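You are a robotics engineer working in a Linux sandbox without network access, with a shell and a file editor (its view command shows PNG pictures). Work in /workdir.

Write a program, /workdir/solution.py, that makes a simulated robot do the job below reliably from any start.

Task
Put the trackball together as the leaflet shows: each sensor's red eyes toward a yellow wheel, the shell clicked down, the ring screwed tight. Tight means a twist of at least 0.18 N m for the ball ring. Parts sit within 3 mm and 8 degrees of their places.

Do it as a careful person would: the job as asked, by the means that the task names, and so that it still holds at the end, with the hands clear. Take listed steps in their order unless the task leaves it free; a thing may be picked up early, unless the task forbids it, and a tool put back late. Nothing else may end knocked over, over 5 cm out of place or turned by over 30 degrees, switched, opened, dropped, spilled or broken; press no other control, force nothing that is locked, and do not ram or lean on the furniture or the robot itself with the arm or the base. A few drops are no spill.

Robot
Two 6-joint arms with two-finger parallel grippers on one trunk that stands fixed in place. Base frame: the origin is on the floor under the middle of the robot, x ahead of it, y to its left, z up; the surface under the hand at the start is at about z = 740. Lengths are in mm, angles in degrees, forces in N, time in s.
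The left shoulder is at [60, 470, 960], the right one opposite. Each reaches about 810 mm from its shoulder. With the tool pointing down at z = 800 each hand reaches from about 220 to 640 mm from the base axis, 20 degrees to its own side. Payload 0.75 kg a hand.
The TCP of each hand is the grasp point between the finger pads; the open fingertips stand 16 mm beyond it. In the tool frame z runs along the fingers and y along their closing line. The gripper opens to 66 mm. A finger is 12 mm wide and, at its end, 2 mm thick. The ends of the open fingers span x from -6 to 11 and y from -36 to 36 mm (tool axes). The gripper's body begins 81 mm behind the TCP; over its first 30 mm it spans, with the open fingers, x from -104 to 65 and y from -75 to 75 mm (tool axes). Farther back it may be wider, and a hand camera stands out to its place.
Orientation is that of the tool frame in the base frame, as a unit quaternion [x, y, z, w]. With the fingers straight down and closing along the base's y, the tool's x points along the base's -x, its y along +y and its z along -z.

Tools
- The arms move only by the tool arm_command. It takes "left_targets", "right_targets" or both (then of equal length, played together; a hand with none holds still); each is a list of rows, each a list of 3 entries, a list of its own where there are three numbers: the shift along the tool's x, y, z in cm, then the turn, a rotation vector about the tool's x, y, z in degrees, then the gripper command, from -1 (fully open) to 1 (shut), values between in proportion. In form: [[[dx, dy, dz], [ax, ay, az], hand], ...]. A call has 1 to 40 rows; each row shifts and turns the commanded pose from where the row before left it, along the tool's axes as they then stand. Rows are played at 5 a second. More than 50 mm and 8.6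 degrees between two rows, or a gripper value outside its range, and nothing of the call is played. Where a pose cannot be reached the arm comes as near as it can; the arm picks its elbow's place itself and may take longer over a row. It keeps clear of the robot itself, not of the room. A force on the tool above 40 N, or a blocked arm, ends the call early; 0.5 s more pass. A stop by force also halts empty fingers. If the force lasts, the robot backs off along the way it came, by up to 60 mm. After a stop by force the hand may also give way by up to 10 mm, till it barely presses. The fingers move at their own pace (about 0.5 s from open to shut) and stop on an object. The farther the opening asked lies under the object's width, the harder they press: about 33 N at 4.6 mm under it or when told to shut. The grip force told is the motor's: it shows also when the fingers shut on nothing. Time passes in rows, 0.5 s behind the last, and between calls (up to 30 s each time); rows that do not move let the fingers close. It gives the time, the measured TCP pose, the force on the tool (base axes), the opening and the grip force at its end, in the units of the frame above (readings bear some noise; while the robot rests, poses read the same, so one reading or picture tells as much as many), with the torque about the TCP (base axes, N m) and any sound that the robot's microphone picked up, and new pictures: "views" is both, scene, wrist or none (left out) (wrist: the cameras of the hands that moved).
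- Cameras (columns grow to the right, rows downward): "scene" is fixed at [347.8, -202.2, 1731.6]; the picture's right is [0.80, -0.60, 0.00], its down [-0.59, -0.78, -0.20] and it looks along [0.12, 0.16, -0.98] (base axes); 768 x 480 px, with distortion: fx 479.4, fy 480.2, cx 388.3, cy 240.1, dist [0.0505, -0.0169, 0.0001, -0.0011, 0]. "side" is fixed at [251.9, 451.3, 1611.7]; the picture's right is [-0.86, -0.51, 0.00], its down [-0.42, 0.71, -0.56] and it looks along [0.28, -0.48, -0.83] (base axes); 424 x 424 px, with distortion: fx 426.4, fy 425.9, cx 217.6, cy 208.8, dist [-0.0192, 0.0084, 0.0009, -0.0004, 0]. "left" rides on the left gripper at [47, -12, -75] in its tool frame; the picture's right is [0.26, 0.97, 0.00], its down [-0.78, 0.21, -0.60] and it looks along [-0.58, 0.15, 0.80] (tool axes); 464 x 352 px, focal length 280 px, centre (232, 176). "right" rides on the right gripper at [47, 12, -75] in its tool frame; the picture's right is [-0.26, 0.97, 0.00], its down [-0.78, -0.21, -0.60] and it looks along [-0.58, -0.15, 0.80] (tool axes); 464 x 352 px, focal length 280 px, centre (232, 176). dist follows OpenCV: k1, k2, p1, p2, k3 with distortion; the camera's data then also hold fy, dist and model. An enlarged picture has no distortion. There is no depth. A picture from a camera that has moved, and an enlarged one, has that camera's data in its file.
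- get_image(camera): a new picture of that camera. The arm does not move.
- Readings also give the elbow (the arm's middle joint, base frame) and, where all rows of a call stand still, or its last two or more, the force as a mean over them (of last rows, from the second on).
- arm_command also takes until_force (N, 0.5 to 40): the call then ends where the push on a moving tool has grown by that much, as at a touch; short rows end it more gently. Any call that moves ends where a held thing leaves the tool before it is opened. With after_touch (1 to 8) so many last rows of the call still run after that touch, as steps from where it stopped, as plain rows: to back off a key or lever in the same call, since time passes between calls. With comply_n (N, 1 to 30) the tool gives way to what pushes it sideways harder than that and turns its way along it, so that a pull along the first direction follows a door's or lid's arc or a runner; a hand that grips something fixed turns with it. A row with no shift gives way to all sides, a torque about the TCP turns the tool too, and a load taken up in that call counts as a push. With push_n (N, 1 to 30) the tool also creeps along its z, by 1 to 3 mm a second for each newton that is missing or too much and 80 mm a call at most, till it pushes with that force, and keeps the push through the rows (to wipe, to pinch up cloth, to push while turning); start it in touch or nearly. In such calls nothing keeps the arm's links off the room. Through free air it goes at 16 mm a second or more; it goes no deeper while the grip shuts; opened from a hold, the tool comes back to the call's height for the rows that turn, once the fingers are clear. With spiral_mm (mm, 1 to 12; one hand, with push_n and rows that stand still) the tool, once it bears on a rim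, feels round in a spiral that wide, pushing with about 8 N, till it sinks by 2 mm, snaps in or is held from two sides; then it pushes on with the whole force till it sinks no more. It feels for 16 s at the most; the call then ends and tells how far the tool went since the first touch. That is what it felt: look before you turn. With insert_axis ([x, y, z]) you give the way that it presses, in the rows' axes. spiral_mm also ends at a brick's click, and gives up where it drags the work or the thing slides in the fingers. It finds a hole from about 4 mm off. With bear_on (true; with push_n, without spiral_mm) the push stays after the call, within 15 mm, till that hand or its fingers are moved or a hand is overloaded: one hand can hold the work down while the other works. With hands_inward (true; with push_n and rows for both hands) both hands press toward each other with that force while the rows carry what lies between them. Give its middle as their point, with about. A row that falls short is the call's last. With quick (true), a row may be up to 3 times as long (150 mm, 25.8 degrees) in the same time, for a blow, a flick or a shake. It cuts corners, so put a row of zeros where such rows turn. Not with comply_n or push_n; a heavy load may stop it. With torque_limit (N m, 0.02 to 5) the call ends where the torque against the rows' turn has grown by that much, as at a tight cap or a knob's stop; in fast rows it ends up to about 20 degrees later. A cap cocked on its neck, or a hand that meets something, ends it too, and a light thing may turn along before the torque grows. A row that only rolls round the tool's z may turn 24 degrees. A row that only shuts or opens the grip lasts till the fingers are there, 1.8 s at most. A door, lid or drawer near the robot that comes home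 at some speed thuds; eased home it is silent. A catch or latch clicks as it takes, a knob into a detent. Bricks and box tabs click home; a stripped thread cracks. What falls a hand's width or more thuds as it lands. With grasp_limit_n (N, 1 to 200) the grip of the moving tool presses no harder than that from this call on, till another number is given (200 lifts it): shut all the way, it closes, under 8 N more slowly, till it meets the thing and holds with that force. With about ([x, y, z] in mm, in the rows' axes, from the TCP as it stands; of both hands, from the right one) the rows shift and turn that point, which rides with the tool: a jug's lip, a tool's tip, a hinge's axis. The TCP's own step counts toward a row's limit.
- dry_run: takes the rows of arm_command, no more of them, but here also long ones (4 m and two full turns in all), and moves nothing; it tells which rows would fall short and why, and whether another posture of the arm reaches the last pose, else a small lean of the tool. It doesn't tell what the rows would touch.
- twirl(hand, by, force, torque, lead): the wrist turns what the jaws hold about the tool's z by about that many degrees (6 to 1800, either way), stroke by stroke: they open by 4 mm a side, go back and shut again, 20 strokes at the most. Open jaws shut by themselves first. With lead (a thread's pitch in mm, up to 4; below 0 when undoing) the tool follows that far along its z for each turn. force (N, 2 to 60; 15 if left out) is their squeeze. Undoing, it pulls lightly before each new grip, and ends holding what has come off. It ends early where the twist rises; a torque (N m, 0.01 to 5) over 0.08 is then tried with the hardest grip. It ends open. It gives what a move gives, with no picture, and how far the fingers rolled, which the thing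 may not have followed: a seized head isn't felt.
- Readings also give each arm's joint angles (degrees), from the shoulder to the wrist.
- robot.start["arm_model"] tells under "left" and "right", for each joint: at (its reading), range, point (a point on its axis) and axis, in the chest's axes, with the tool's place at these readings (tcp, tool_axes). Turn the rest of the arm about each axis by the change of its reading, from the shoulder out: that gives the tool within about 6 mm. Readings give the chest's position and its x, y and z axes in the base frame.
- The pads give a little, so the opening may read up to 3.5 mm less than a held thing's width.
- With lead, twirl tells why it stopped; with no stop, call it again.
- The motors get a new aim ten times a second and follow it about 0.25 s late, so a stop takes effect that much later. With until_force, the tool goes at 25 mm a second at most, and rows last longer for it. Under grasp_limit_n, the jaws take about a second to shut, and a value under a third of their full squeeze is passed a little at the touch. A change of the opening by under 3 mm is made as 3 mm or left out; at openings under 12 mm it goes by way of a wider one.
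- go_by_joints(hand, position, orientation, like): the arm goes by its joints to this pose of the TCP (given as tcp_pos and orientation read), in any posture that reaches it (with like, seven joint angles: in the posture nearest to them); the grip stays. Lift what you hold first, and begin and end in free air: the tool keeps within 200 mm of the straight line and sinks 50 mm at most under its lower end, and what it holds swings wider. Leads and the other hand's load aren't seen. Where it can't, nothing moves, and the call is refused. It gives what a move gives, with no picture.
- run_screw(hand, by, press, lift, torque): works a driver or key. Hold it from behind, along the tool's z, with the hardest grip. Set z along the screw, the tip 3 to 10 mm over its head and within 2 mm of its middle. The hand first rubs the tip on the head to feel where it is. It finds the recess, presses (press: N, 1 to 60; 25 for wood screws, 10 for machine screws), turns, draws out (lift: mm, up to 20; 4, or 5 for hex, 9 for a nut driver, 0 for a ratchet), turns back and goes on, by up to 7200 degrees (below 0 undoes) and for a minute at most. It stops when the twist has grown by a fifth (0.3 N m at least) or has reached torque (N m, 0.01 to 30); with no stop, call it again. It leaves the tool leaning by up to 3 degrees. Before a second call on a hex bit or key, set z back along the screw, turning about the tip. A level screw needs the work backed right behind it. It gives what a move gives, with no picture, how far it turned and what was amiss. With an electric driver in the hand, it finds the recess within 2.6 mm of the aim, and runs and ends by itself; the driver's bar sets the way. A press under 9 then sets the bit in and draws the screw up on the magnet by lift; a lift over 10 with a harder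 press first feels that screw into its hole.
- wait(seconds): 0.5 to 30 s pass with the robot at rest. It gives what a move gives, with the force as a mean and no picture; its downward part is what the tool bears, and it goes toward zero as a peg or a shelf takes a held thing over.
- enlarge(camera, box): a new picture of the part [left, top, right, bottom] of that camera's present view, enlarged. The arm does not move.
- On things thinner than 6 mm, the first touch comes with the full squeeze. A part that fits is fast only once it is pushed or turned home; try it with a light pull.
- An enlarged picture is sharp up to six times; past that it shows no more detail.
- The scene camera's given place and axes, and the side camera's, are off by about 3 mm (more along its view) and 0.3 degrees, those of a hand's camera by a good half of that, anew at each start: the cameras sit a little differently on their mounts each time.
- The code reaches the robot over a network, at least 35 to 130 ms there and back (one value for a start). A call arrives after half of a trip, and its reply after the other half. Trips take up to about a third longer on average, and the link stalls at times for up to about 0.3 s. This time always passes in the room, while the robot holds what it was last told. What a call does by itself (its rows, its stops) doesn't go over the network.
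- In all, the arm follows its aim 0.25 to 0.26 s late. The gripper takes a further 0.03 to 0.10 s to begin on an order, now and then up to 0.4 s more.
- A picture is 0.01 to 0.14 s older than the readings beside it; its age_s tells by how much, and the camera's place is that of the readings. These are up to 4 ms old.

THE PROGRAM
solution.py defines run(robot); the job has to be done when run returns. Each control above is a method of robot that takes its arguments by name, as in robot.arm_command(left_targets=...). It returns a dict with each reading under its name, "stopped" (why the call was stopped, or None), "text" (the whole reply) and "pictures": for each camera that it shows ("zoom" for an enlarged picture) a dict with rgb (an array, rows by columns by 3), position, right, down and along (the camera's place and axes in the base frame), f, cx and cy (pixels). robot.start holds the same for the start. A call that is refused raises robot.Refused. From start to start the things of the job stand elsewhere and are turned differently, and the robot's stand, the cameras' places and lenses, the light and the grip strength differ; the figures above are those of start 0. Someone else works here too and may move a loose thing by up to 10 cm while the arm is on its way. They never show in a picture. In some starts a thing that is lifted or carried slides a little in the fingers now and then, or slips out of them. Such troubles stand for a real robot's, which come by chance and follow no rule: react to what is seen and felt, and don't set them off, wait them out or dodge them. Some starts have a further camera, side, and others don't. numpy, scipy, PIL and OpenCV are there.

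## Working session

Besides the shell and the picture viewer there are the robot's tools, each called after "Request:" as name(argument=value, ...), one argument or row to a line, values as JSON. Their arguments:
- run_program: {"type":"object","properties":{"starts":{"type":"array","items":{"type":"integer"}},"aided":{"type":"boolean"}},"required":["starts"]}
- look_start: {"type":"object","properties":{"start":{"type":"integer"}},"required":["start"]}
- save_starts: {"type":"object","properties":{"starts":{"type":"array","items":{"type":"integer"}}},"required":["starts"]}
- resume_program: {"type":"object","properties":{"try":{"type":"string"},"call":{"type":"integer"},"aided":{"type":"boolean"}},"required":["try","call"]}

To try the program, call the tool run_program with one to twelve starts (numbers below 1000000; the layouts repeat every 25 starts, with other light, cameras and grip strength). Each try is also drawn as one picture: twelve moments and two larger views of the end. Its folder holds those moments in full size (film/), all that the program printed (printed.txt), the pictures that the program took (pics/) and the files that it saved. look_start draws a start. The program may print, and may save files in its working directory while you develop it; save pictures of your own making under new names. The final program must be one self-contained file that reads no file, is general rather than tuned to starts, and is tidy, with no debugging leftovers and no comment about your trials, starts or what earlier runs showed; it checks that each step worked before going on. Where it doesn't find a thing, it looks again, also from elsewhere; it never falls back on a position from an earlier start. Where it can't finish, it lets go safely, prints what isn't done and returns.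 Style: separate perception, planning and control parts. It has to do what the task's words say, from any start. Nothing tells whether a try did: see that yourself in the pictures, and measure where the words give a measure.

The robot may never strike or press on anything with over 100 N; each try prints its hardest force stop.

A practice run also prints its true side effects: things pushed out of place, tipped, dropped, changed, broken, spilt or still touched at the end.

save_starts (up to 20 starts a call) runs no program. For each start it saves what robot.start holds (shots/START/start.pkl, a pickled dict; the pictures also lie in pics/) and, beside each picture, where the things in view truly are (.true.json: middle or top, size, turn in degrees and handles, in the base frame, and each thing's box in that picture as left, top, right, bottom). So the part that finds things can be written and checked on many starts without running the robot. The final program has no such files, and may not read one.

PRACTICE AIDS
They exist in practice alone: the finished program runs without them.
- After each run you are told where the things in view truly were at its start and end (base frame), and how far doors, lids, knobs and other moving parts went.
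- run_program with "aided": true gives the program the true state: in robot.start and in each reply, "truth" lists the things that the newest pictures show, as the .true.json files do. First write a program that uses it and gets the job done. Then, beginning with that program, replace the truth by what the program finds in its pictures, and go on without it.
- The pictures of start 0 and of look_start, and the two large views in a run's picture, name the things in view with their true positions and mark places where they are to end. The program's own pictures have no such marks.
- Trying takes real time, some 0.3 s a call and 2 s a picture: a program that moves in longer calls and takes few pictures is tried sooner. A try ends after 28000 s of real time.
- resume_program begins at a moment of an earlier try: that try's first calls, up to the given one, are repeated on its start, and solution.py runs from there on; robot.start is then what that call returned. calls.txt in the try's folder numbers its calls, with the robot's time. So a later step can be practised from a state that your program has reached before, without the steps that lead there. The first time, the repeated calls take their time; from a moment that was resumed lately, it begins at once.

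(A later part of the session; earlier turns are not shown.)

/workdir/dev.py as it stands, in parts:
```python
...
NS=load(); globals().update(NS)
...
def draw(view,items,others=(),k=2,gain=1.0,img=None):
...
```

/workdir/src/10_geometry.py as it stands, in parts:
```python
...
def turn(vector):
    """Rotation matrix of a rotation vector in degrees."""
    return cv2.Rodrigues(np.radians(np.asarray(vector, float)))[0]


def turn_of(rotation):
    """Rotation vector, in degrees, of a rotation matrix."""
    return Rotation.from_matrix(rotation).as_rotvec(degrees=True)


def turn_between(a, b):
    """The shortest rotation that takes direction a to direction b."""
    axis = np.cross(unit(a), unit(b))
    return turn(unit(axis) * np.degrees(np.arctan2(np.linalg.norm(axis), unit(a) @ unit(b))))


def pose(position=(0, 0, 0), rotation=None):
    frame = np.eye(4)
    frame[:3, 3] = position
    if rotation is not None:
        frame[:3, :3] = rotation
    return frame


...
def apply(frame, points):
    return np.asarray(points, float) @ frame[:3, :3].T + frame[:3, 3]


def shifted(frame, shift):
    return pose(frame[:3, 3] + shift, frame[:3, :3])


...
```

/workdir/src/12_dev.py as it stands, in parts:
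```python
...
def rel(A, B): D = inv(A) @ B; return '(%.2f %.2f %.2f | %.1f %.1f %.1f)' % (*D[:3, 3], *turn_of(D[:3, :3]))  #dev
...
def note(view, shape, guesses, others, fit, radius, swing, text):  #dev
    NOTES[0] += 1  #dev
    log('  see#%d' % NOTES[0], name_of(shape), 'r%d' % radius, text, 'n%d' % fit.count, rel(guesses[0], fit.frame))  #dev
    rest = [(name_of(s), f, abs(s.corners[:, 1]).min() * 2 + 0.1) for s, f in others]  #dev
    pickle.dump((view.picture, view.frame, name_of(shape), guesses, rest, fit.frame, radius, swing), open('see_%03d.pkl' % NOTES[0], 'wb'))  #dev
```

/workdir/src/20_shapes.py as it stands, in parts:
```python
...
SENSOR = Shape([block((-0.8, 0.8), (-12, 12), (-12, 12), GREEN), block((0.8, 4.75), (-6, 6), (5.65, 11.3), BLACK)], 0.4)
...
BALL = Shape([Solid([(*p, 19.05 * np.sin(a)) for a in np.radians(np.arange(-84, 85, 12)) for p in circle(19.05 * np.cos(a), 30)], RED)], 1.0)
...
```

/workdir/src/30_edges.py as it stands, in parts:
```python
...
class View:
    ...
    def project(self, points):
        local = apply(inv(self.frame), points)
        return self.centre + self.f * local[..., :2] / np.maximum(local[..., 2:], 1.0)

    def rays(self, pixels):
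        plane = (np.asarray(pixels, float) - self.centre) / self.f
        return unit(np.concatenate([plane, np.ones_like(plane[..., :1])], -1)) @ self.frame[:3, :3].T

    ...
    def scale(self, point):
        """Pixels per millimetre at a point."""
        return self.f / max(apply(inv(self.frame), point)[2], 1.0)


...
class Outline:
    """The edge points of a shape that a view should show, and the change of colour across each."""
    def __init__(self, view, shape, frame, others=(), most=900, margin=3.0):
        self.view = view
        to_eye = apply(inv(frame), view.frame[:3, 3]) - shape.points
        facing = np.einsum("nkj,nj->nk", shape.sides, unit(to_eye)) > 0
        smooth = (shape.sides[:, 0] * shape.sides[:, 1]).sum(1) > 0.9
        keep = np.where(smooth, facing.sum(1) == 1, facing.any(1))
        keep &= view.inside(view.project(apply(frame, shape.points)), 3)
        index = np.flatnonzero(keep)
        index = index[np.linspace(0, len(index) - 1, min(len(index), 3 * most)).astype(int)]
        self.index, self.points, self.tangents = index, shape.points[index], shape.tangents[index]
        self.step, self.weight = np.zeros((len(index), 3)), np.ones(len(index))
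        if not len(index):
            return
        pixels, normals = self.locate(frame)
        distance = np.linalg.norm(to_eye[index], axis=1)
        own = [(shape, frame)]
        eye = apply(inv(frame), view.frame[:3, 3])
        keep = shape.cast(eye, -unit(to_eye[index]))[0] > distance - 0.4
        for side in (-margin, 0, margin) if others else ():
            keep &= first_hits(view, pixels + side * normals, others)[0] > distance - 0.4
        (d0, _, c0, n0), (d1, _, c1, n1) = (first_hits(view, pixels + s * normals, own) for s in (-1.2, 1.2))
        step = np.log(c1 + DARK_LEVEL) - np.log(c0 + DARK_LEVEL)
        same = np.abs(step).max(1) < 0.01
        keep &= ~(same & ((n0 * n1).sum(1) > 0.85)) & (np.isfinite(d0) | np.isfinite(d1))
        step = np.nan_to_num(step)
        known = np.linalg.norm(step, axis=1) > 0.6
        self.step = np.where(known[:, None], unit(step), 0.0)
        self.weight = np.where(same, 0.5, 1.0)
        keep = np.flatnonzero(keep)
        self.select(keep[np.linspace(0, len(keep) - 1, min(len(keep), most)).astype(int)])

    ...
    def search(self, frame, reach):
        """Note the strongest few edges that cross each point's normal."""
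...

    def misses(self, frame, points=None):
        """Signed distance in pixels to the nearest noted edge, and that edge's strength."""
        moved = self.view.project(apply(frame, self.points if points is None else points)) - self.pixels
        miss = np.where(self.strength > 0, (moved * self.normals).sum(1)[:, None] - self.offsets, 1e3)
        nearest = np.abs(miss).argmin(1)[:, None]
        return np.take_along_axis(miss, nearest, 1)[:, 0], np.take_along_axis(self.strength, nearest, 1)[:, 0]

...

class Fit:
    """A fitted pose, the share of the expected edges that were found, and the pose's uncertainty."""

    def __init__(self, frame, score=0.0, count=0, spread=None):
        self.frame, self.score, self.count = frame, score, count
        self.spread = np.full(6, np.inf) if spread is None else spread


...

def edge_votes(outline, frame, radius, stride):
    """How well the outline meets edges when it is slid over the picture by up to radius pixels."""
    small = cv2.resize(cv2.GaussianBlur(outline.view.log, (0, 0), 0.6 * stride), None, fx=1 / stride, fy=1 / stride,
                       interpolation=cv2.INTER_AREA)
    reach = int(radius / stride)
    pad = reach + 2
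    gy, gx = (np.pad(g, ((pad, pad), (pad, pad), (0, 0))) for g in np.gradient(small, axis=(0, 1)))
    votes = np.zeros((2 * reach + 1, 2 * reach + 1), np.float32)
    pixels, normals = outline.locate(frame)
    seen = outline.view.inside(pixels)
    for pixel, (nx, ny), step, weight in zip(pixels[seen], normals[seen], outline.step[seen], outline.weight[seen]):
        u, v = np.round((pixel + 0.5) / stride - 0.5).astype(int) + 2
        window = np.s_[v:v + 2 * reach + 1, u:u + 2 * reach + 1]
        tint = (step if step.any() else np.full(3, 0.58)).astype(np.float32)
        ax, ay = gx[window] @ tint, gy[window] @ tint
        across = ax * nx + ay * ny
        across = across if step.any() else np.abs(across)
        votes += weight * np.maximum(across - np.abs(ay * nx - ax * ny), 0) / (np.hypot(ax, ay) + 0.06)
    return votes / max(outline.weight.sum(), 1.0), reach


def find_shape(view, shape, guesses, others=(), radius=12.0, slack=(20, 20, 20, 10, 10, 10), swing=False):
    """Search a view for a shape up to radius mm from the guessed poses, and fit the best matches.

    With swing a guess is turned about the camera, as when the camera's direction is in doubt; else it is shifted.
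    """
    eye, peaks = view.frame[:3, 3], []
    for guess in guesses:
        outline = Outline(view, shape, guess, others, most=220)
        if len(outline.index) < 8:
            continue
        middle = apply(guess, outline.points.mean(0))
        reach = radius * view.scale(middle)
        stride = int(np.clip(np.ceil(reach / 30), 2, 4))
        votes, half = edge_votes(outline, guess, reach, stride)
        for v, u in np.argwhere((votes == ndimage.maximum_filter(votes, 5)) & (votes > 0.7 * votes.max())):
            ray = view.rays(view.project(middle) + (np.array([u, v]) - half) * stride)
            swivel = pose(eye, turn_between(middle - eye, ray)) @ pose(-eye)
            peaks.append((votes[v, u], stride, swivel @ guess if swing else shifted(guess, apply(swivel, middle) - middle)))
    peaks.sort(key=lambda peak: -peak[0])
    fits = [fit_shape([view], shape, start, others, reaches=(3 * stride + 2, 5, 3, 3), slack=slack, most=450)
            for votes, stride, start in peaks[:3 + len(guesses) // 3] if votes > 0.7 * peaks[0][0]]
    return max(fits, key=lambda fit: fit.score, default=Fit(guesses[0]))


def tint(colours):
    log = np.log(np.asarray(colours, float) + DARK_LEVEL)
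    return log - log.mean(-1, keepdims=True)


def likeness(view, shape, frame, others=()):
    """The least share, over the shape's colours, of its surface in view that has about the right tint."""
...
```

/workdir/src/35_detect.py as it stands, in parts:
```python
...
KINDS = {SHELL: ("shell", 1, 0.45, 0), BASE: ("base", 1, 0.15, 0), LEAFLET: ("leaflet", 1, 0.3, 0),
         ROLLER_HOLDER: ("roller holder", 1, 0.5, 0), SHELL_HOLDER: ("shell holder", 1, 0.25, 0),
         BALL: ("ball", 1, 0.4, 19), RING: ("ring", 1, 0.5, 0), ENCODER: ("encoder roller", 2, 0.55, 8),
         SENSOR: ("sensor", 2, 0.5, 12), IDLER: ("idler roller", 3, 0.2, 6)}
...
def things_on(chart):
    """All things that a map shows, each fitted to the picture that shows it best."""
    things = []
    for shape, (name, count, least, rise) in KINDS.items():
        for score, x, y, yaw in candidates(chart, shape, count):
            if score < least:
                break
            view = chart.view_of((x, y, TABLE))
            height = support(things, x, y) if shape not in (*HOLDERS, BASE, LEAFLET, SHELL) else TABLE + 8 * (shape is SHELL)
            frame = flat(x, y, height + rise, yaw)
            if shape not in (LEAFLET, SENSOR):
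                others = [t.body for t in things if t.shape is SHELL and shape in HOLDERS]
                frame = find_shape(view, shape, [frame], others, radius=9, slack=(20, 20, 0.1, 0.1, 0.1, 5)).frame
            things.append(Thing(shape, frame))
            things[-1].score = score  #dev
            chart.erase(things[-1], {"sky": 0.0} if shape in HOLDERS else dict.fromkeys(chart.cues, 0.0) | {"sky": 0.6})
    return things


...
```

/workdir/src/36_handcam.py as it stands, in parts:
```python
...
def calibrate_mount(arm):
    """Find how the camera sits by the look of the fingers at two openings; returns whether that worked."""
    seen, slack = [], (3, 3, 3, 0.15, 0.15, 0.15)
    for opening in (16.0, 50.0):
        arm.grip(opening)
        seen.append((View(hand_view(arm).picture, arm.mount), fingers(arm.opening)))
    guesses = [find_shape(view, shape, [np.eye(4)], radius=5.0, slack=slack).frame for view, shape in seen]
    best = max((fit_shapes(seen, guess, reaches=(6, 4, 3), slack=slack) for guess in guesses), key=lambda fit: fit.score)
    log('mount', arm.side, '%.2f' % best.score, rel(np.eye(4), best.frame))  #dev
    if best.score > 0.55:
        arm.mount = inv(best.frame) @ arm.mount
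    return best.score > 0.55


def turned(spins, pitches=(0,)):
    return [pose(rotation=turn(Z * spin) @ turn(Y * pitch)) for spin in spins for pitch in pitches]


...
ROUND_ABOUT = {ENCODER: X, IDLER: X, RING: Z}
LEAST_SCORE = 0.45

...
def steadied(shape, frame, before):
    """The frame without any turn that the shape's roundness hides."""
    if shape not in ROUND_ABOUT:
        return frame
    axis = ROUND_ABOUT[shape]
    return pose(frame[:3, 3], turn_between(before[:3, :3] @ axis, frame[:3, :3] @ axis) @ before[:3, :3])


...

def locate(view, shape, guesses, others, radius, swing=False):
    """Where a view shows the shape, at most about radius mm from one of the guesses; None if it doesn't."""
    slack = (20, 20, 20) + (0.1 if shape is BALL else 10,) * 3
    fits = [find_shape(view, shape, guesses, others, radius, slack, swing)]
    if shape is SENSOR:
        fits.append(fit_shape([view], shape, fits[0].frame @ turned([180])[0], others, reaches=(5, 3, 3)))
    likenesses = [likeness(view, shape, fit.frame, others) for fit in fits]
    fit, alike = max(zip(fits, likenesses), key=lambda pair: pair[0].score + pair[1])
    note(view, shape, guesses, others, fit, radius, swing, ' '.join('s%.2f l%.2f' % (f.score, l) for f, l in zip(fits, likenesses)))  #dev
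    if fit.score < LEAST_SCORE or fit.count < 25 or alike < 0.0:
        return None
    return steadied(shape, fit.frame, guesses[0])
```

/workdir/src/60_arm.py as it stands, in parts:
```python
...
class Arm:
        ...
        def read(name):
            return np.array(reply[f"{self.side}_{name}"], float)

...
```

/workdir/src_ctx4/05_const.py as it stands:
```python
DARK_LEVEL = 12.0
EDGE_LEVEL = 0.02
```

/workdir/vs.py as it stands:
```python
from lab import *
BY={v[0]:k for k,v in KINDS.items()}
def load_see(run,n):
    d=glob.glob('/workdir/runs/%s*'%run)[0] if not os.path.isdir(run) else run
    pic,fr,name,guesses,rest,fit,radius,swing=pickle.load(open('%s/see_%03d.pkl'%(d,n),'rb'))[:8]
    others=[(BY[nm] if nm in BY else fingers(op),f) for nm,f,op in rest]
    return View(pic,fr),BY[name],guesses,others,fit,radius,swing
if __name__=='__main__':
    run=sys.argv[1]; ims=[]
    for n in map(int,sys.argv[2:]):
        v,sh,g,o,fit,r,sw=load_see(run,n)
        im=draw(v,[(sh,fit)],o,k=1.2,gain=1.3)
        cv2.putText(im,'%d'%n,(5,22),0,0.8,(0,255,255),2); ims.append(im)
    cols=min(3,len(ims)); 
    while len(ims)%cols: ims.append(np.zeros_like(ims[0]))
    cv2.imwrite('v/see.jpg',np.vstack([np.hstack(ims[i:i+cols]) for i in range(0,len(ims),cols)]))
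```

View /workdir/v/see.jpg

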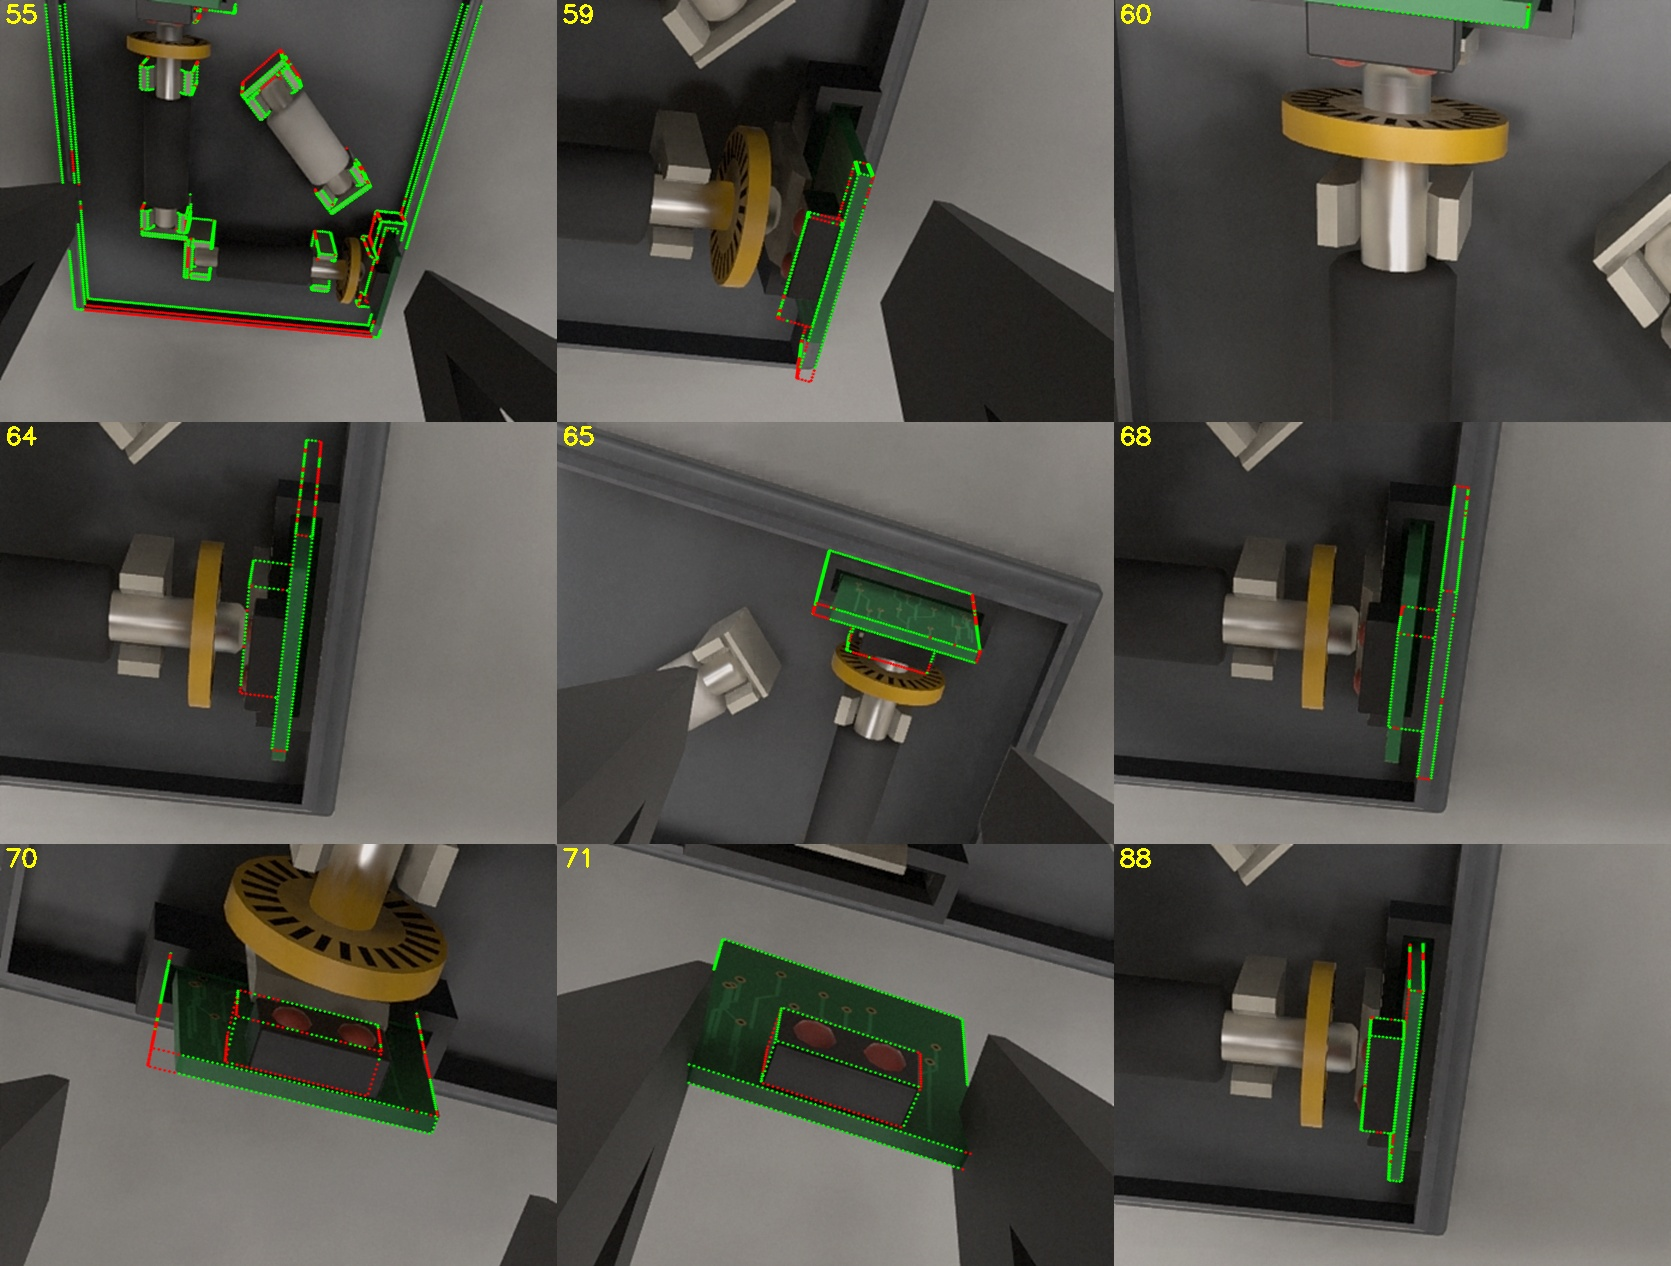

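```bash
cd /workdir; cp -r src src_ctx5; python - <<'EOF'
import re
p='src/30_edges.py'; s=open(p).read()
s=s.replace('''        step = np.nan_to_num(step)
        known = np.linalg.norm(step, axis=1) > 0.6
''','''        step = np.where(np.isnan(step), np.nan_to_num(tint(c1)) - np.nan_to_num(tint(c0)), step)
        known = np.linalg.norm(step, axis=1) > 0.6
''')
old=s[s.index('class Fit:'):s.index('def edge_votes')]
new='''Fit = collections.namedtuple("Fit", "score count frame")


def fit_shapes(seen, frame, others, reaches, slack, most=450):
    """Pull (view, shape) pairs onto their edges; slack is how far each freedom may be from the given pose.

    Returns the share of the expected edges that were found, their number, and the pose.
    """
    guess = frame
    for reach in reaches:
        outlines = [Outline(view, shape, frame, others, most) for view, shape in seen]
        outlines = [o for o in outlines if len(o.index) > 5]
        if not outlines:
            return Fit(0.0, 0, frame)
        for outline in outlines:
            outline.search(frame, reach)
        for width in np.geomspace(1.3 * reach, max(0.45 * reach, 1.5), 6):
            normal = np.diag(np.square(STRICT * width / np.asarray(slack, float)))
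            pull = -normal @ np.r_[frame[:3, 3] - guess[:3, 3], turn_of(frame[:3, :3] @ guess[:3, :3].T)]
            for outline in outlines:
                miss, strength = outline.misses(frame)
                weight = outline.weight * np.minimum(strength / 0.12, 1) * np.maximum(1 - (miss / width) ** 2, 0) ** 2
                jacobian = outline.jacobian(frame)
                normal += jacobian.T @ (jacobian * weight[:, None])
                pull -= jacobian.T @ (weight * miss)
            step = np.linalg.solve(normal, pull)
            frame = pose(frame[:3, 3] + step[:3], turn(step[3:]) @ frame[:3, :3])
    weights = np.concatenate([o.weight for o in outlines])
    found = np.concatenate([np.abs(o.misses(frame)[0]) < 1.0 for o in outlines])
    return Fit(weights[found].sum() / weights.sum(), int(found.sum()), frame)


'''
s=s.replace(old,new)
old=s[s.index('def find_shape'):s.index('def tint')]
new='''def matches(view, shape, guesses, others, radius, slack, swing=False):
    """Fits of a shape to the likeliest places in a view, up to radius mm from the guessed poses; the best is first.

    With swing a guess is turned about the camera, as when the camera's direction is in doubt; else it is shifted.
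    """
    eye, peaks = view.frame[:3, 3], []
    for guess in guesses:
        outline = Outline(view, shape, guess, others, most=220)
        if len(outline.index) < 8:
            continue
        middle = apply(guess, outline.points.mean(0))
        reach = radius * view.scale(middle)
        stride = int(np.clip(np.ceil(reach / 30), 2, 4))
        votes, half = edge_votes(outline, guess, reach, stride)
        for v, u in np.argwhere((votes == ndimage.maximum_filter(votes, 5)) & (votes > 0.7 * votes.max())):
            ray = view.rays(view.project(middle) + (np.array([u, v]) - half) * stride)
            swivel = pose(eye, turn_between(middle - eye, ray)) @ pose(-eye)
            peaks.append((votes[v, u], stride, swivel @ guess if swing else shifted(guess, apply(swivel, middle) - middle)))
    peaks.sort(key=lambda peak: -peak[0])
    fits = [fit_shapes([(view, shape)], start, others, (3 * stride + 2, 5, 3, 3), slack)
            for votes, stride, start in peaks[:3 + len(guesses) // 3] if votes > 0.7 * peaks[0][0]]
    return sorted(fits, key=lambda fit: -fit.score) or [Fit(0.0, 0, guesses[0])]


'''
s=s.replace(old,new)
s=s.replace('''    def misses(self, frame, points=None):''','''    def misses(self, frame):''').replace("self.points if points is None else points","self.points")
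open(p,'w').write(s)
open('src/05_const.py','a').write('STRICT = 3.0\n')
p='src/35_detect.py'; s=open(p).read()
s=s.replace("find_shape(view, shape, [frame], others, radius=9, slack=(20, 20, 0.1, 0.1, 0.1, 5)).frame","matches(view, shape, [frame], others, 9, (40, 40, 0.1, 0.1, 0.1, 20))[0].frame")
open(p,'w').write(s)
p='src/36_handcam.py'; s=open(p).read()
s=s.replace("slack = [], (3, 3, 3, 0.15, 0.15, 0.15)","slack = [], (6, 6, 6, 0.35, 0.35, 0.35)")
s=s.replace("find_shape(view, shape, [np.eye(4)], radius=5.0, slack=slack).frame","matches(view, shape, [np.eye(4)], (), 5.0, slack)[0].frame")
s=s.replace("fit_shapes(seen, guess, reaches=(6, 4, 3), slack=slack)","fit_shapes(seen, guess, (), (6, 4, 3), slack, 700)")
old=s[s.index('def locate'):]
new='''def locate(view, shape, guesses, others, radius, swing=False):
    """Where a view shows the shape, at most about radius mm from one of the guesses; None if it doesn't."""
    slack = (0.6 * radius,) * 3 + (0.01 if shape is BALL else 3 + 0.4 * radius,) * 3
    fits = matches(view, shape, guesses, others, radius, slack, swing)
    if shape is SENSOR:
        fits.append(fit_shapes([(view, shape)], fits[0].frame @ turned([180])[0], others, (5, 3, 3), slack))
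    likenesses = [likeness(view, shape, fit.frame, others) for fit in fits]
    fit, alike = max(zip(fits, likenesses), key=lambda pair: pair[0].score + 0.5 * pair[1])
    note(view, shape, guesses, others, fit, radius, swing, 's%.2f l%.2f /%d' % (fit.score, alike, len(fits)))  #dev
    if fit.score < LEAST_SCORE or fit.count < 25 or alike < LEAST_LIKENESS:
        return None
    return steadied(shape, fit.frame, guesses[0])
'''
s=s.replace(old,new).replace("LEAST_SCORE = 0.45","LEAST_SCORE, LEAST_LIKENESS = 0.45, 0.25")
open(p,'w').write(s)
EOF
cat > tl.py <<'EOF'
# replay saved looks: python tl.py RUN [numbers]
from vs import *
import dev
def replay(run,n):
    v,sh,g,o,fit,r,sw=load_see(run,n); out=[]
    NS['note']=lambda view,shape,guesses,others,f,radius,swing,text: out.append((f,text))
    t=time.time(); res=locate(v,sh,g,o,r,sw); f,text=out[0]
    st=lambda F: steadied(sh,F,g[0])
    return v,sh,o,f,'%3d %-8s r%-2d %s n%3d new %s  vs old %s %.1fs%s'%(n,KINDS[sh][0][:8],r,text,f.count,rel(g[0],st(f.frame)),rel(st(fit),st(f.frame)),time.time()-t,'' if res is not None else ' NONE')
if __name__=='__main__':
    run=sys.argv[1]; ns=list(map(int,sys.argv[2:])) or range(1,len(glob.glob('/workdir/runs/%s*/see_*.pkl'%run))+1); ims=[]
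    for n in ns:
        v,sh,o,f,line=replay(run,n); print(line,flush=True)
        if len(sys.argv)>2:
            im=draw(v,[(sh,f.frame)],o,k=1.2,gain=1.3); cv2.putText(im,'%d'%n,(5,22),0,0.8,(0,255,255),2); ims.append(im)
    if ims:
        cols=min(3,len(ims))
        while len(ims)%cols: ims.append(np.zeros_like(ims[0]))
        cv2.imwrite('v/see.jpg',np.vstack([np.hstack(ims[i:i+cols]) for i in range(0,len(ims),cols)]))
EOF
python tl.py 038 | sed 's/-0\.0 /0 /g; s/ 0\.0 / 0 /g'
```

```text
  1 base     r28 s0.79 l0.91 /2 n340 new (1.47 1.78 -0.38 | -2.8 -1.4 2.1)  vs old (0.02 0.01 -0.07 | 0 0 -0.0) 0.2s
  2 base     r14 s0.75 l0.93 /1 n338 new (-0.15 0.22 -0.09 | 0.3 -0.2 0.1)  vs old (-0.00 -0.00 0.00 | 0 0 0.0) 0.1s
  3 base     r14 s0.29 l0.65 /3 n142 new (2.22 11.35 6.21 | 0.2 0.3 1.1)  vs old (-0.16 0.38 -0.50 | 0.1 -0.6 -0.4) 0.3s NONE
  4 base     r28 s0.76 l1.00 /3 n342 new (0.87 3.62 -0.78 | -0.6 -0.5 -0.2)  vs old (-0.00 -0.00 0.00 | 0 0 -0.0) 0.3s
  5 roller h r16 s0.76 l0.94 /3 n341 new (2.48 1.26 -0.95 | -0.9 -0.2 0.1)  vs old (-0.02 0.02 -0.05 | 0 0 -0.0) 0.2s
  6 shell ho r16 s1.00 l0.72 /3 n 51 new (0.52 5.38 1.36 | 0.9 -0.2 0.3)  vs old (0.14 11.46 0.03 | 0.5 0 1.2) 0.1s
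  7 encoder  r18 s0.83 l0.86 /3 n364 new (-0.67 1.27 7.88 | 0 -0.5 1.9)  vs old (0.03 0.06 -0.51 | 0 -0.2 0.0) 0.3s
  8 encoder  r6  s0.85 l0.87 /1 n365 new (0.19 -0.38 -0.40 | 0 -0.1 -0.0)  vs old (-0.03 0.03 -0.20 | 0 -0.5 -0.0) 0.1s
  9 encoder  r5  s0.82 l0.96 /1 n355 new (-0.24 0.20 -0.01 | 0 0 -0.0)  vs old (0.10 0.03 -0.22 | 0 -0.3 0.0) 0.0s
 10 base     r14 s0.80 l0.83 /1 n357 new (0.27 0.35 1.79 | 0.8 0.2 0.4)  vs old (0.00 -0.00 -0.01 | 0 0 -0.0) 0.1s
 11 base     r14 s0.85 l0.84 /1 n367 new (-0.02 0.11 -0.03 | -0.2 0 0.1)  vs old (-0.00 -0.00 -0.00 | 0 0 -0.0) 0.1s
 12 encoder  r5  s0.79 l0.94 /1 n344 new (0.08 -0.02 -0.02 | 0 -0.1 -0.0)  vs old (0.21 0.05 -0.40 | 0 -0.5 -0.1) 0.0s
 13 base     r14 s0.81 l0.82 /1 n356 new (-0.25 -0.01 0.15 | 0.1 0.1 0.0)  vs old (0.00 -0.00 -0.00 | 0 0 0.0) 0.1s
 14 encoder  r8  s0.73 l0.78 /1 n313 new (-0.07 0.33 -0.74 | 0 -1.1 -0.1)  vs old (-0.02 0.00 -0.17 | 0 -0.6 -0.1) 0.1s
 15 roller h r16 s0.79 l1.00 /1 n326 new (0.84 -1.64 -0.09 | 0.6 -1.3 1.1)  vs old (-0.07 0.03 -0.06 | 0 0.2 0.0) 0.1s
 16 shell ho r16 s0.00 l0.00 /1 n  0 new (0.00 0.00 0.00 | 0 0.0 0.0)  vs old (0.00 0.00 0.00 | 0 0.0 0.0) 0.0s NONE
 17 encoder  r18 s0.83 l0.95 /3 n357 new (-3.60 -2.73 -3.45 | 0 5.4 -2.4)  vs old (0.17 0.06 -0.66 | 0 -0.4 0.1) 0.3s
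 18 encoder  r6  s0.82 l0.95 /1 n355 new (0.34 0.51 -0.25 | 0 -0.1 -0.0)  vs old (-0.12 -0.04 0.19 | 0 0.1 0.1) 0.1s
 19 encoder  r5  s0.82 l0.97 /1 n352 new (0.78 0.20 -0.08 | 0 0.2 0.2)  vs old (-0.09 -0.03 0.16 | 0 0.2 0.1) 0.0s
 20 base     r14 s0.66 l0.93 /3 n300 new (-1.10 3.12 0.46 | 0 -0.2 -0.4)  vs old (-0.01 -0.00 -0.01 | 0 0 0.0) 0.3s
 21 base     r14 s0.70 l0.99 /1 n316 new (0.18 0.32 0.12 | 0.2 0 0.1)  vs old (-0.01 -0.00 -0.01 | 0 0 0.0) 0.1s
 22 encoder  r5  s0.79 l0.97 /1 n345 new (-0.22 0.00 0.42 | 0 0.3 -0.1)  vs old (0.02 0.03 -0.13 | 0 -0.2 0.1) 0.0s
 23 base     r14 s0.69 l0.99 /1 n312 new (-0.26 -0.33 -0.02 | 0 0.0 0.0)  vs old (0.00 0.00 0.00 | 0 0 -0.0) 0.1s
 24 encoder  r5  s0.75 l0.96 /1 n326 new (0.02 0.02 -0.10 | 0 -0.2 -0.0)  vs old (0.19 0.08 -0.41 | 0 -0.6 -0.0) 0.0s
 25 base     r14 s0.63 l0.96 /1 n289 new (-0.03 -0.09 0.01 | -0.2 0 0.1)  vs old (0.00 -0.00 0.00 | 0 0.0 -0.0) 0.1s
 26 encoder  r8  s0.80 l0.85 /1 n357 new (0.33 0.20 -0.54 | 0 -1.1 -0.4)  vs old (0.07 0.03 -0.30 | 0 -0.5 -0.1) 0.1s
 27 roller h r16 s0.80 l0.97 /1 n359 new (-0.89 1.37 -1.49 | -0.6 2.0 0.0)  vs old (-0.00 -0.00 0.01 | 0 0 0.0) 0.1s
 28 shell ho r16 s0.00 l0.00 /1 n  0 new (0.00 0.00 0.00 | 0 0.0 0.0)  vs old (0.00 0.00 0.00 | 0 0.0 0.0) 0.0s NONE
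 29 idler ro r18 s0.71 l0.91 /4 n214 new (2.42 3.31 1.92 | 0 16.7 0.1)  vs old (-1.08 -0.62 4.41 | -0.4 18.2 2.5) 0.4s
 30 idler ro r6  s0.57 l0.78 /1 n177 new (-0.21 -0.61 2.39 | 0 1.7 0.3)  vs old (-0.46 -0.13 0.99 | 0 0.8 0.1) 0.1s
 31 idler ro r5  s0.45 l0.99 /1 n109 new (-2.47 0.83 -0.77 | 0 -0.5 -0.2)  vs old (0.12 0.02 -0.29 | 0 -0.1 0.1) 0.0s
 32 base     r14 s0.70 l0.90 /1 n309 new (0.31 -0.96 0.76 | -0.6 -0.5 -0.1)  vs old (0.04 0.02 0.03 | -0.1 0 0.0) 0.1s
 33 base     r14 s0.65 l0.89 /1 n299 new (0.00 -0.33 0.54 | 0.4 -0.1 0.0)  vs old (-0.01 0.00 -0.00 | 0 0.0 -0.0) 0.1s
 34 idler ro r5  s0.50 l0.97 /2 n116 new (-0.25 -0.19 0.74 | 0 0.5 -0.0)  vs old (0.25 0.13 -0.65 | 0 -1.1 -0.2) 0.1s
 35 base     r14 s0.63 l0.88 /1 n287 new (-0.34 0.40 -0.03 | 0.1 0.1 0.0)  vs old (-0.00 0.00 0.01 | 0 0 0.0) 0.1s
 36 idler ro r8  s0.85 l0.69 /4 n192 new (0.92 0.03 0.91 | 0 -0.7 0.1)  vs old (-0.40 -0.10 -0.64 | 0 -0.9 0.1) 0.3s
 37 roller h r16 s0.91 l0.96 /1 n415 new (-1.02 -1.77 -1.58 | -0.1 -0.9 -0.3)  vs old (-0.01 -0.01 0.05 | 0 0 0.0) 0.1s
 38 sensor   r18 s0.96 l0.91 /3 n332 new (2.33 2.38 0.71 | 0.9 3.9 -2.4)  vs old (0.32 0.03 -0.34 | -0.1 -0.8 -0.1) 0.2s
 39 sensor   r6  s0.88 l0.95 /2 n303 new (0.35 -0.03 0.10 | -0.1 -0.7 -0.1)  vs old (0.04 0.03 -0.14 | 0.1 0.2 0.1) 0.1s
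 40 sensor   r5  s0.92 l0.92 /2 n260 new (1.87 0.42 0.43 | 1.0 -2.1 0.5)  vs old (0.03 0.01 -0.08 | -0.1 0 -0.1) 0.1s
 41 base     r14 s0.80 l0.77 /1 n356 new (2.66 -0.05 1.11 | 0.6 0.3 -0.0)  vs old (0.00 -0.00 -0.00 | 0 0 -0.0) 0.1s
 42 base     r14 s0.79 l0.78 /1 n344 new (0.45 0.15 0.31 | -0.1 -0.2 0.1)  vs old (-0.00 -0.00 -0.00 | 0 0.0 0.0) 0.1s
 43 sensor   r5  s0.91 l0.95 /3 n257 new (0.18 0.11 -0.29 | 0.4 0.1 0.2)  vs old (0.25 0.14 -0.30 | 0.5 -0.4 0.2) 0.1s
 44 base     r14 s0.79 l0.48 /1 n348 new (-0.37 -0.04 -0.31 | 0 0.1 -0.1)  vs old (-0.00 -0.00 -0.00 | 0 0.0 0.0) 0.1s
 45 sensor   r8  s0.84 l0.92 /4 n229 new (-0.37 0.04 0.43 | -0.2 3.2 -0.1)  vs old (-0.50 -0.11 0.80 | 0 0.6 0.1) 0.2s
 46 roller h r16 s0.64 l0.98 /2 n284 new (0.30 -1.43 0.00 | -0.9 0.6 -0.0)  vs old (0.00 0.00 -0.02 | 0 0 -0.0) 0.1s
 47 sensor   r18 s0.94 l0.89 /4 n321 new (3.82 -0.79 -1.08 | 0.5 3.9 -2.4)  vs old (0.31 0.04 -0.31 | 0 -0.8 0.1) 0.3s
 48 sensor   r6  s0.93 l0.95 /2 n309 new (-0.13 -0.03 -0.15 | 0.1 -0.7 0.1)  vs old (0.09 0.05 -0.20 | 0.3 0 0.2) 0.1s
 49 sensor   r5  s0.91 l0.92 /2 n269 new (0.90 0.39 -0.19 | 1.0 -2.1 0.4)  vs old (-0.05 -0.03 0.06 | -0.2 0.1 -0.2) 0.1s
 50 base     r14 s0.75 l0.86 /2 n318 new (0.52 1.61 0.54 | -0.1 -2.4 -0.1)  vs old (-0.05 0.03 -0.09 | 0 0.1 0.0) 0.2s
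 51 base     r14 s0.74 l0.84 /2 n318 new (-0.12 -0.17 -0.15 | 0 1.8 0.1)  vs old (0.01 -0.00 -0.00 | 0 -0.1 -0.0) 0.2s
 52 sensor   r5  s0.89 l0.92 /3 n259 new (-0.00 -0.02 -0.10 | -0.2 0.2 -0.1)  vs old (0.16 0.06 -0.37 | 0 0.1 -0.1) 0.1s
 53 base     r14 s0.75 l0.71 /2 n324 new (-0.50 0.37 0.39 | -0.1 0 0.1)  vs old (0.00 0.00 -0.01 | 0 0 -0.0) 0.2s
 54 sensor   r8  s0.90 l0.91 /4 n283 new (1.03 0.47 -1.42 | 0.4 2.7 0.1)  vs old (0.44 0.18 -0.59 | 0.3 -0.7 0.1) 0.3s
 55 base     r14 s0.74 l0.95 /1 n337 new (0.33 0.09 -1.02 | 0.1 0.1 0.0)  vs old (-0.00 0.01 0.01 | 0 0 0.0) 0.1s
 56 encoder  r8  s0.75 l0.53 /1 n335 new (0.75 -0.15 1.75 | 0 0.9 0.6)  vs old (-0.05 0.41 -0.73 | 0 0.3 0.3) 0.1s
 57 encoder  r8  s0.78 l0.76 /1 n346 new (0.51 -0.50 0.53 | 0 -1.3 0.1)  vs old (0.05 -0.06 -0.38 | 0 -0.7 0.0) 0.1s
 58 idler ro r8  s0.79 l0.84 /4 n204 new (0.89 0.49 1.37 | 0 -0.4 -0.2)  vs old (-0.47 0.16 -1.24 | 0 1.6 0.1) 0.3s
 59 sensor   r8  s0.84 l0.63 /5 n326 new (1.05 0.67 -0.29 | -1.0 0.9 0.1)  vs old (3.03 -4.95 -9.81 | -22.6 -16.0 3.8) 0.3s
 60 sensor   r8  s0.89 l0.97 /5 n112 new (-0.68 -0.80 -0.37 | -0.9 10.3 -0.3)  vs old (-1.21 -0.51 -7.88 | 4.7 -2.1 -179.5) 0.2s
 61 base     r14 s0.69 l0.60 /1 n299 new (-0.02 -0.12 -0.24 | -0.3 0.1 0.1)  vs old (0.00 -0.01 -0.01 | 0 0 -0.0) 0.1s
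 62 idler ro r8  s0.78 l0.72 /4 n190 new (0.87 -0.45 1.20 | 0 -1.3 -0.4)  vs old (-0.26 0.13 -0.57 | 0 1.0 0.3) 0.2s
 63 base     r14 s0.77 l0.99 /2 n333 new (-0.32 0.12 0.42 | 0.3 0.3 -0.1)  vs old (0.00 0.00 -0.01 | 0 0 0.0) 0.2s
 64 sensor   r8  s0.62 l0.89 /5 n220 new (0.68 0.70 -2.40 | -0.8 0.7 0.2)  vs old (0.16 14.26 -18.46 | 6.4 -0.7 0.4) 0.3s
 65 sensor   r18 s0.70 l0.83 /5 n223 new (-0.55 11.60 -12.33 | 6.2 -0.8 -0.5)  vs old (4.36 2.82 -10.22 | 2.0 -2.3 0.4) 0.3s
 66 sensor   r6  s0.40 l0.67 /4 n156 new (-1.13 2.63 0.08 | 2.0 -0.6 0.9)  vs old (-0.65 2.60 1.09 | 1.7 1.0 0.8) 0.2s NONE
 67 base     r28 s0.71 l0.98 /4 n306 new (-1.28 2.06 0.96 | -2.1 0.2 0.3)  vs old (0.00 0.00 -0.02 | 0 0 0.0) 0.4s
 68 sensor   r8  s0.74 l0.89 /5 n263 new (0.52 0.81 -1.79 | 0.8 1.5 0.4)  vs old (4.82 8.41 -12.79 | 7.5 -2.2 0.1) 0.3s
 69 sensor   r18 s0.65 l0.68 /5 n274 new (1.81 7.45 -12.19 | 11.2 -0.3 -0.4)  vs old (-1.11 -0.94 -7.95 | 7.3 -4.1 -2.2) 0.3s
 70 sensor   r6  s0.37 l0.54 /4 n166 new (1.56 -2.49 -0.95 | 2.2 -0.7 0.0)  vs old (-0.05 -1.66 0.04 | 2.4 0.6 -0.8) 0.2s NONE
 71 sensor   r5  s0.50 l0.71 /4 n187 new (0.17 -0.33 0.31 | -3.4 -0.7 -3.4)  vs old (2.65 0.07 5.60 | -0.6 1.0 0.3) 0.1s
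 72 base     r14 s0.52 l0.79 /2 n233 new (-0.80 -0.74 -2.26 | 1.4 -0.3 -0.8)  vs old (0.08 0.21 0.44 | 0.3 -0.1 -0.1) 0.2s
 73 base     r14 s0.71 l0.77 /1 n312 new (-0.26 -0.37 1.75 | 1.5 -0.4 0.5)  vs old (-0.00 -0.00 -0.02 | 0 0 0.0) 0.1s
 74 sensor   r5  s0.75 l0.63 /2 n306 new (-0.19 -0.03 -0.26 | 0 0.3 0.0)  vs old (-0.11 -0.01 0.03 | 0 0.8 0.0) 0.1s
 75 base     r14 s0.77 l0.87 /1 n337 new (0.21 0.12 0.04 | -0.1 -0.1 0.0)  vs old (-0.00 -0.00 -0.00 | 0 0 0.0) 0.1s
 76 sensor   r5  s0.77 l0.68 /2 n313 new (-0.12 -0.02 -0.00 | 0.1 0.7 -0.0)  vs old (-0.27 -0.05 -0.54 | 0 -0.1 0.1) 0.1s
 77 base     r14 s0.75 l0.69 /1 n335 new (-0.02 0.13 -0.01 | 0.1 0.1 0.0)  vs old (-0.00 -0.01 0.00 | 0 0 -0.0) 0.1s
 78 sensor   r8  s0.61 l0.60 /5 n266 new (1.44 0.22 -1.68 | 1.1 -7.8 -0.5)  vs old (1.15 0.14 -0.44 | 0.9 -6.4 -0.6) 0.3s
 79 base     r14 s0.73 l0.78 /2 n319 new (0.10 0.82 -0.06 | -0.4 0.2 0.2)  vs old (0.01 0.01 -0.02 | 0 0 0.0) 0.2s
 80 sensor   r8  s0.85 l0.93 /4 n240 new (0.60 -0.05 -0.01 | -0.6 2.5 -0.3)  vs old (0.25 -0.08 0.09 | -0.3 -1.5 -0.2) 0.2s
 81 base     r14 s0.72 l0.98 /1 n330 new (0.72 0.31 0.07 | -0.1 0.1 -0.0)  vs old (-0.00 0.05 0.01 | 0.1 0 0.0) 0.1s
 82 encoder  r8  s0.75 l0.56 /1 n338 new (0.28 -0.39 1.30 | 0 0.8 0.6)  vs old (-0.05 0.36 -0.60 | 0 0.2 0.2) 0.1s
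 83 encoder  r8  s0.79 l0.78 /1 n351 new (0.35 0.04 0.04 | 0 -1.3 0.0)  vs old (0.05 -0.02 -0.36 | 0 -0.7 0.1) 0.1s
 84 idler ro r8  s0.78 l0.83 /4 n180 new (0.68 0.05 0.70 | 0 -0.5 -0.1)  vs old (-0.24 0.09 -0.67 | 0 1.0 -0.1) 0.2s
 85 sensor   r8  s0.75 l0.64 /5 n313 new (0.25 0.31 -0.51 | -0.3 0.4 0.4)  vs old (3.64 -3.21 6.06 | 0.2 -15.3 -0.1) 0.3s
 86 sensor   r8  s0.95 l0.98 /5 n 78 new (1.05 -0.40 -0.37 | -3.5 -2.3 -179.9)  vs old (-0.93 0.47 -3.21 | 1.7 1.4 0.1) 0.2s
 87 base     r14 s0.75 l0.96 /2 n327 new (-0.13 0.14 0.18 | 0.2 0.3 -0.1)  vs old (0.00 -0.01 0.05 | -0.1 0 -0.0) 0.2s
 88 sensor   r8  s0.72 l0.90 /5 n230 new (-0.24 -0.15 -0.25 | -0.3 2.4 1.0)  vs old (-0.56 -0.06 0.63 | 0.8 2.9 0.9) 0.3s
 89 base     r14 s0.73 l0.79 /1 n316 new (-0.27 -0.42 -0.00 | -0.1 -0.4 0.1)  vs old (-0.00 0.00 -0.00 | 0 0.0 0.0) 0.1s
 90 sensor   r8  s0.83 l0.94 /4 n236 new (0.52 -0.07 -0.14 | -0.9 3.0 -0.5)  vs old (0.14 -0.11 -0.02 | -1.1 -0.7 -0.5) 0.2s
 91 base     r28 s0.75 l0.96 /2 n320 new (4.89 -0.13 -0.86 | -2.2 2.4 -5.8)  vs old (-0.06 0.01 0.05 | 0.1 -0.1 0.1) 0.2s
 92 base     r14 s0.71 l0.96 /1 n308 new (-0.96 -0.42 -0.29 | 0.2 -0.2 0.4)  vs old (-0.00 0.00 0.00 | 0 0 -0.0) 0.1s
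 93 shell    r18 s0.85 l0.90 /4 n361 new (1.31 -3.45 1.91 | -0.8 0 0.7)  vs old (-0.01 0.00 0.01 | 0 -0.1 0.0) 0.3s
 94 shell    r6  s0.80 l0.90 /1 n340 new (-0.46 -0.07 -0.04 | -0.2 0.2 0.1)  vs old (-0.00 0.00 -0.00 | 0 0 0.0) 0.1s
 95 shell    r5  s0.75 l0.89 /1 n305 new (-0.15 -0.24 0.80 | 0.1 0.2 -0.0)  vs old (0.04 0.02 -0.06 | -0.1 0 -0.1) 0.1s
 96 shell    r5  s0.76 l0.99 /1 n321 new (0.04 0.01 -0.06 | -0.3 0 -0.1)  vs old (-0.04 0.00 0.03 | 0 0 0.1) 0.1s
 97 shell    r14 s0.84 l1.00 /1 n354 new (0.11 -0.02 0.35 | 0.2 -1.2 0.2)  vs old (0.01 -0.01 -0.01 | 0 0.0 -0.0) 0.1s
 98 shell ho r16 s0.99 l0.99 /2 n195 new (0.80 0.50 -0.96 | -0.4 -0.6 0.5)  vs old (-0.02 -0.00 0.07 | 0 0.0 0.0) 0.1s
 99 ball     r18 s0.87 l0.87 /1 n 94 new (0.42 0.60 4.70 | 0 0 0.0)  vs old (0.08 -0.22 -0.20 | 0 0 -0.0) 0.1s
100 ball     r6  s0.91 l0.86 /1 n104 new (-0.13 -0.08 0.34 | 0 0.0 0.0)  vs old (0.30 -0.04 -0.60 | 0 0 0.0) 0.1s
101 ball     r5  s0.62 l0.87 /1 n 65 new (-0.11 -0.03 -0.97 | 0 0 0.0)  vs old (0.42 -0.04 -1.16 | 0 0 -0.0) 0.0s
102 shell    r14 s0.89 l1.00 /1 n381 new (-0.70 -0.30 2.42 | 0.4 0.3 -0.3)  vs old (-0.00 -0.00 -0.01 | 0 0 0.0) 0.1s
103 shell    r14 s0.87 l1.00 /1 n381 new (-0.48 -0.01 -0.08 | -0.3 0.1 0.2)  vs old (-0.00 -0.00 0.00 | 0 0 0.0) 0.1s
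104 ball     r5  s0.44 l0.88 /1 n 47 new (-0.23 -0.04 -0.52 | 0 0 -0.0)  vs old (-0.16 -0.06 -0.65 | 0 0 0.0) 0.0s NONE
105 shell    r14 s0.85 l0.90 /1 n361 new (0.22 0.02 -0.25 | -0.2 -0.1 -0.0)  vs old (-0.00 0.00 0.00 | 0 0 -0.0) 0.1s
106 ball     r8  s0.56 l0.90 /2 n 19 new (-1.23 1.46 -0.74 | 0 0.0 -0.0)  vs old (-1.36 1.38 -0.63 | 0 0 0.0) 0.1s NONE
107 roller h r16 s0.00 l0.00 /1 n  0 new (0.00 0.00 0.00 | 0 0.0 0.0)  vs old (0.00 0.00 0.00 | 0 0.0 0.0) 0.0s NONE
108 shell ho r16 s0.57 l0.99 /1 n227 new (-2.67 -1.64 0.96 | -1.1 -0.7 1.0)  vs old (0.97 -4.24 3.47 | -0.5 -1.5 1.4) 0.1s
109 ring     r18 s0.47 l0.97 /5 n128 new (-0.94 0.91 0.35 | 0.3 0 0.0)  vs old (0.08 0.14 -0.02 | 1.1 -0.1 0.0) 0.5s
110 ring     r6  s0.51 l0.96 /1 n127 new (-0.30 0.06 0.34 | 0.8 0 -0.0)  vs old (0.02 0.00 -0.00 | 0.5 0.1 -0.0) 0.1s
111 ring     r5  s0.72 l0.97 /2 n169 new (-0.96 -0.09 0.85 | 0 -0.4 -0.0)  vs old (0.19 -0.11 -0.32 | -0.1 -0.4 0.0) 0.1s
112 shell    r14 s0.84 l0.99 /1 n343 new (-0.64 1.84 2.49 | 0.2 -0.1 -0.1)  vs old (-0.01 -0.00 -0.01 | 0 0 -0.0) 0.1s
113 shell    r14 s0.90 l1.00 /1 n377 new (-0.42 0.13 -0.12 | 0 0.1 0.0)  vs old (-0.00 -0.00 0.00 | 0 0 -0.0) 0.1s
114 ring     r5  s0.64 l0.82 /1 n153 new (-0.24 -0.02 0.05 | 0.2 0.7 0.0)  vs old (-0.11 0.02 -0.05 | 0.2 0.5 0.0) 0.1s
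115 shell    r14 s0.78 l0.85 /1 n297 new (0.59 -0.11 0.18 | -0.1 -0.1 -0.2)  vs old (-0.00 0.00 -0.00 | 0 0 -0.0) 0.1s
116 ring     r8  s0.76 l0.89 /4 n187 new (0.39 -0.00 0.36 | -0.8 -0.6 0.0)  vs old (0.09 -0.04 0.09 | -0.3 -0.6 -0.0) 0.6s
117 shell    r14 s0.98 l0.98 /1 n312 new (1.50 1.06 -0.03 | -0.1 0.2 0.2)  vs old (-0.00 -0.00 0.00 | 0 0 -0.0) 0.1s
118 ring     r8  s0.75 l0.87 /1 n181 new (-0.13 -0.43 0.69 | -0.8 0.5 -0.0)  vs old (0.05 0.08 -0.21 | -0.1 0.2 0.0) 0.2s
119 shell    r14 s0.94 l0.99 /2 n399 new (1.01 -1.42 -0.01 | 0.5 -0.1 0.1)  vs old (-0.00 0.00 0.00 | 0 0 0.0) 0.2s
120 ring     r8  s0.77 l0.91 /2 n188 new (0.17 0.17 -1.61 | -0.4 1.1 0.0)  vs old (-0.05 0.03 0.06 | 0 0.5 0.0) 0.3s
121 shell    r14 s0.99 l0.99 /1 n241 new (-1.22 1.31 -0.18 | -0.6 0.2 -0.3)  vs old (0.00 -0.02 0.00 | 0 0.0 0.0) 0.1s
122 ring     r8  s0.77 l0.87 /2 n190 new (-0.03 -0.53 -2.28 | -1.1 0.1 -0.0)  vs old (-0.02 -0.09 0.08 | -0.4 0.2 0.0) 0.3s
```

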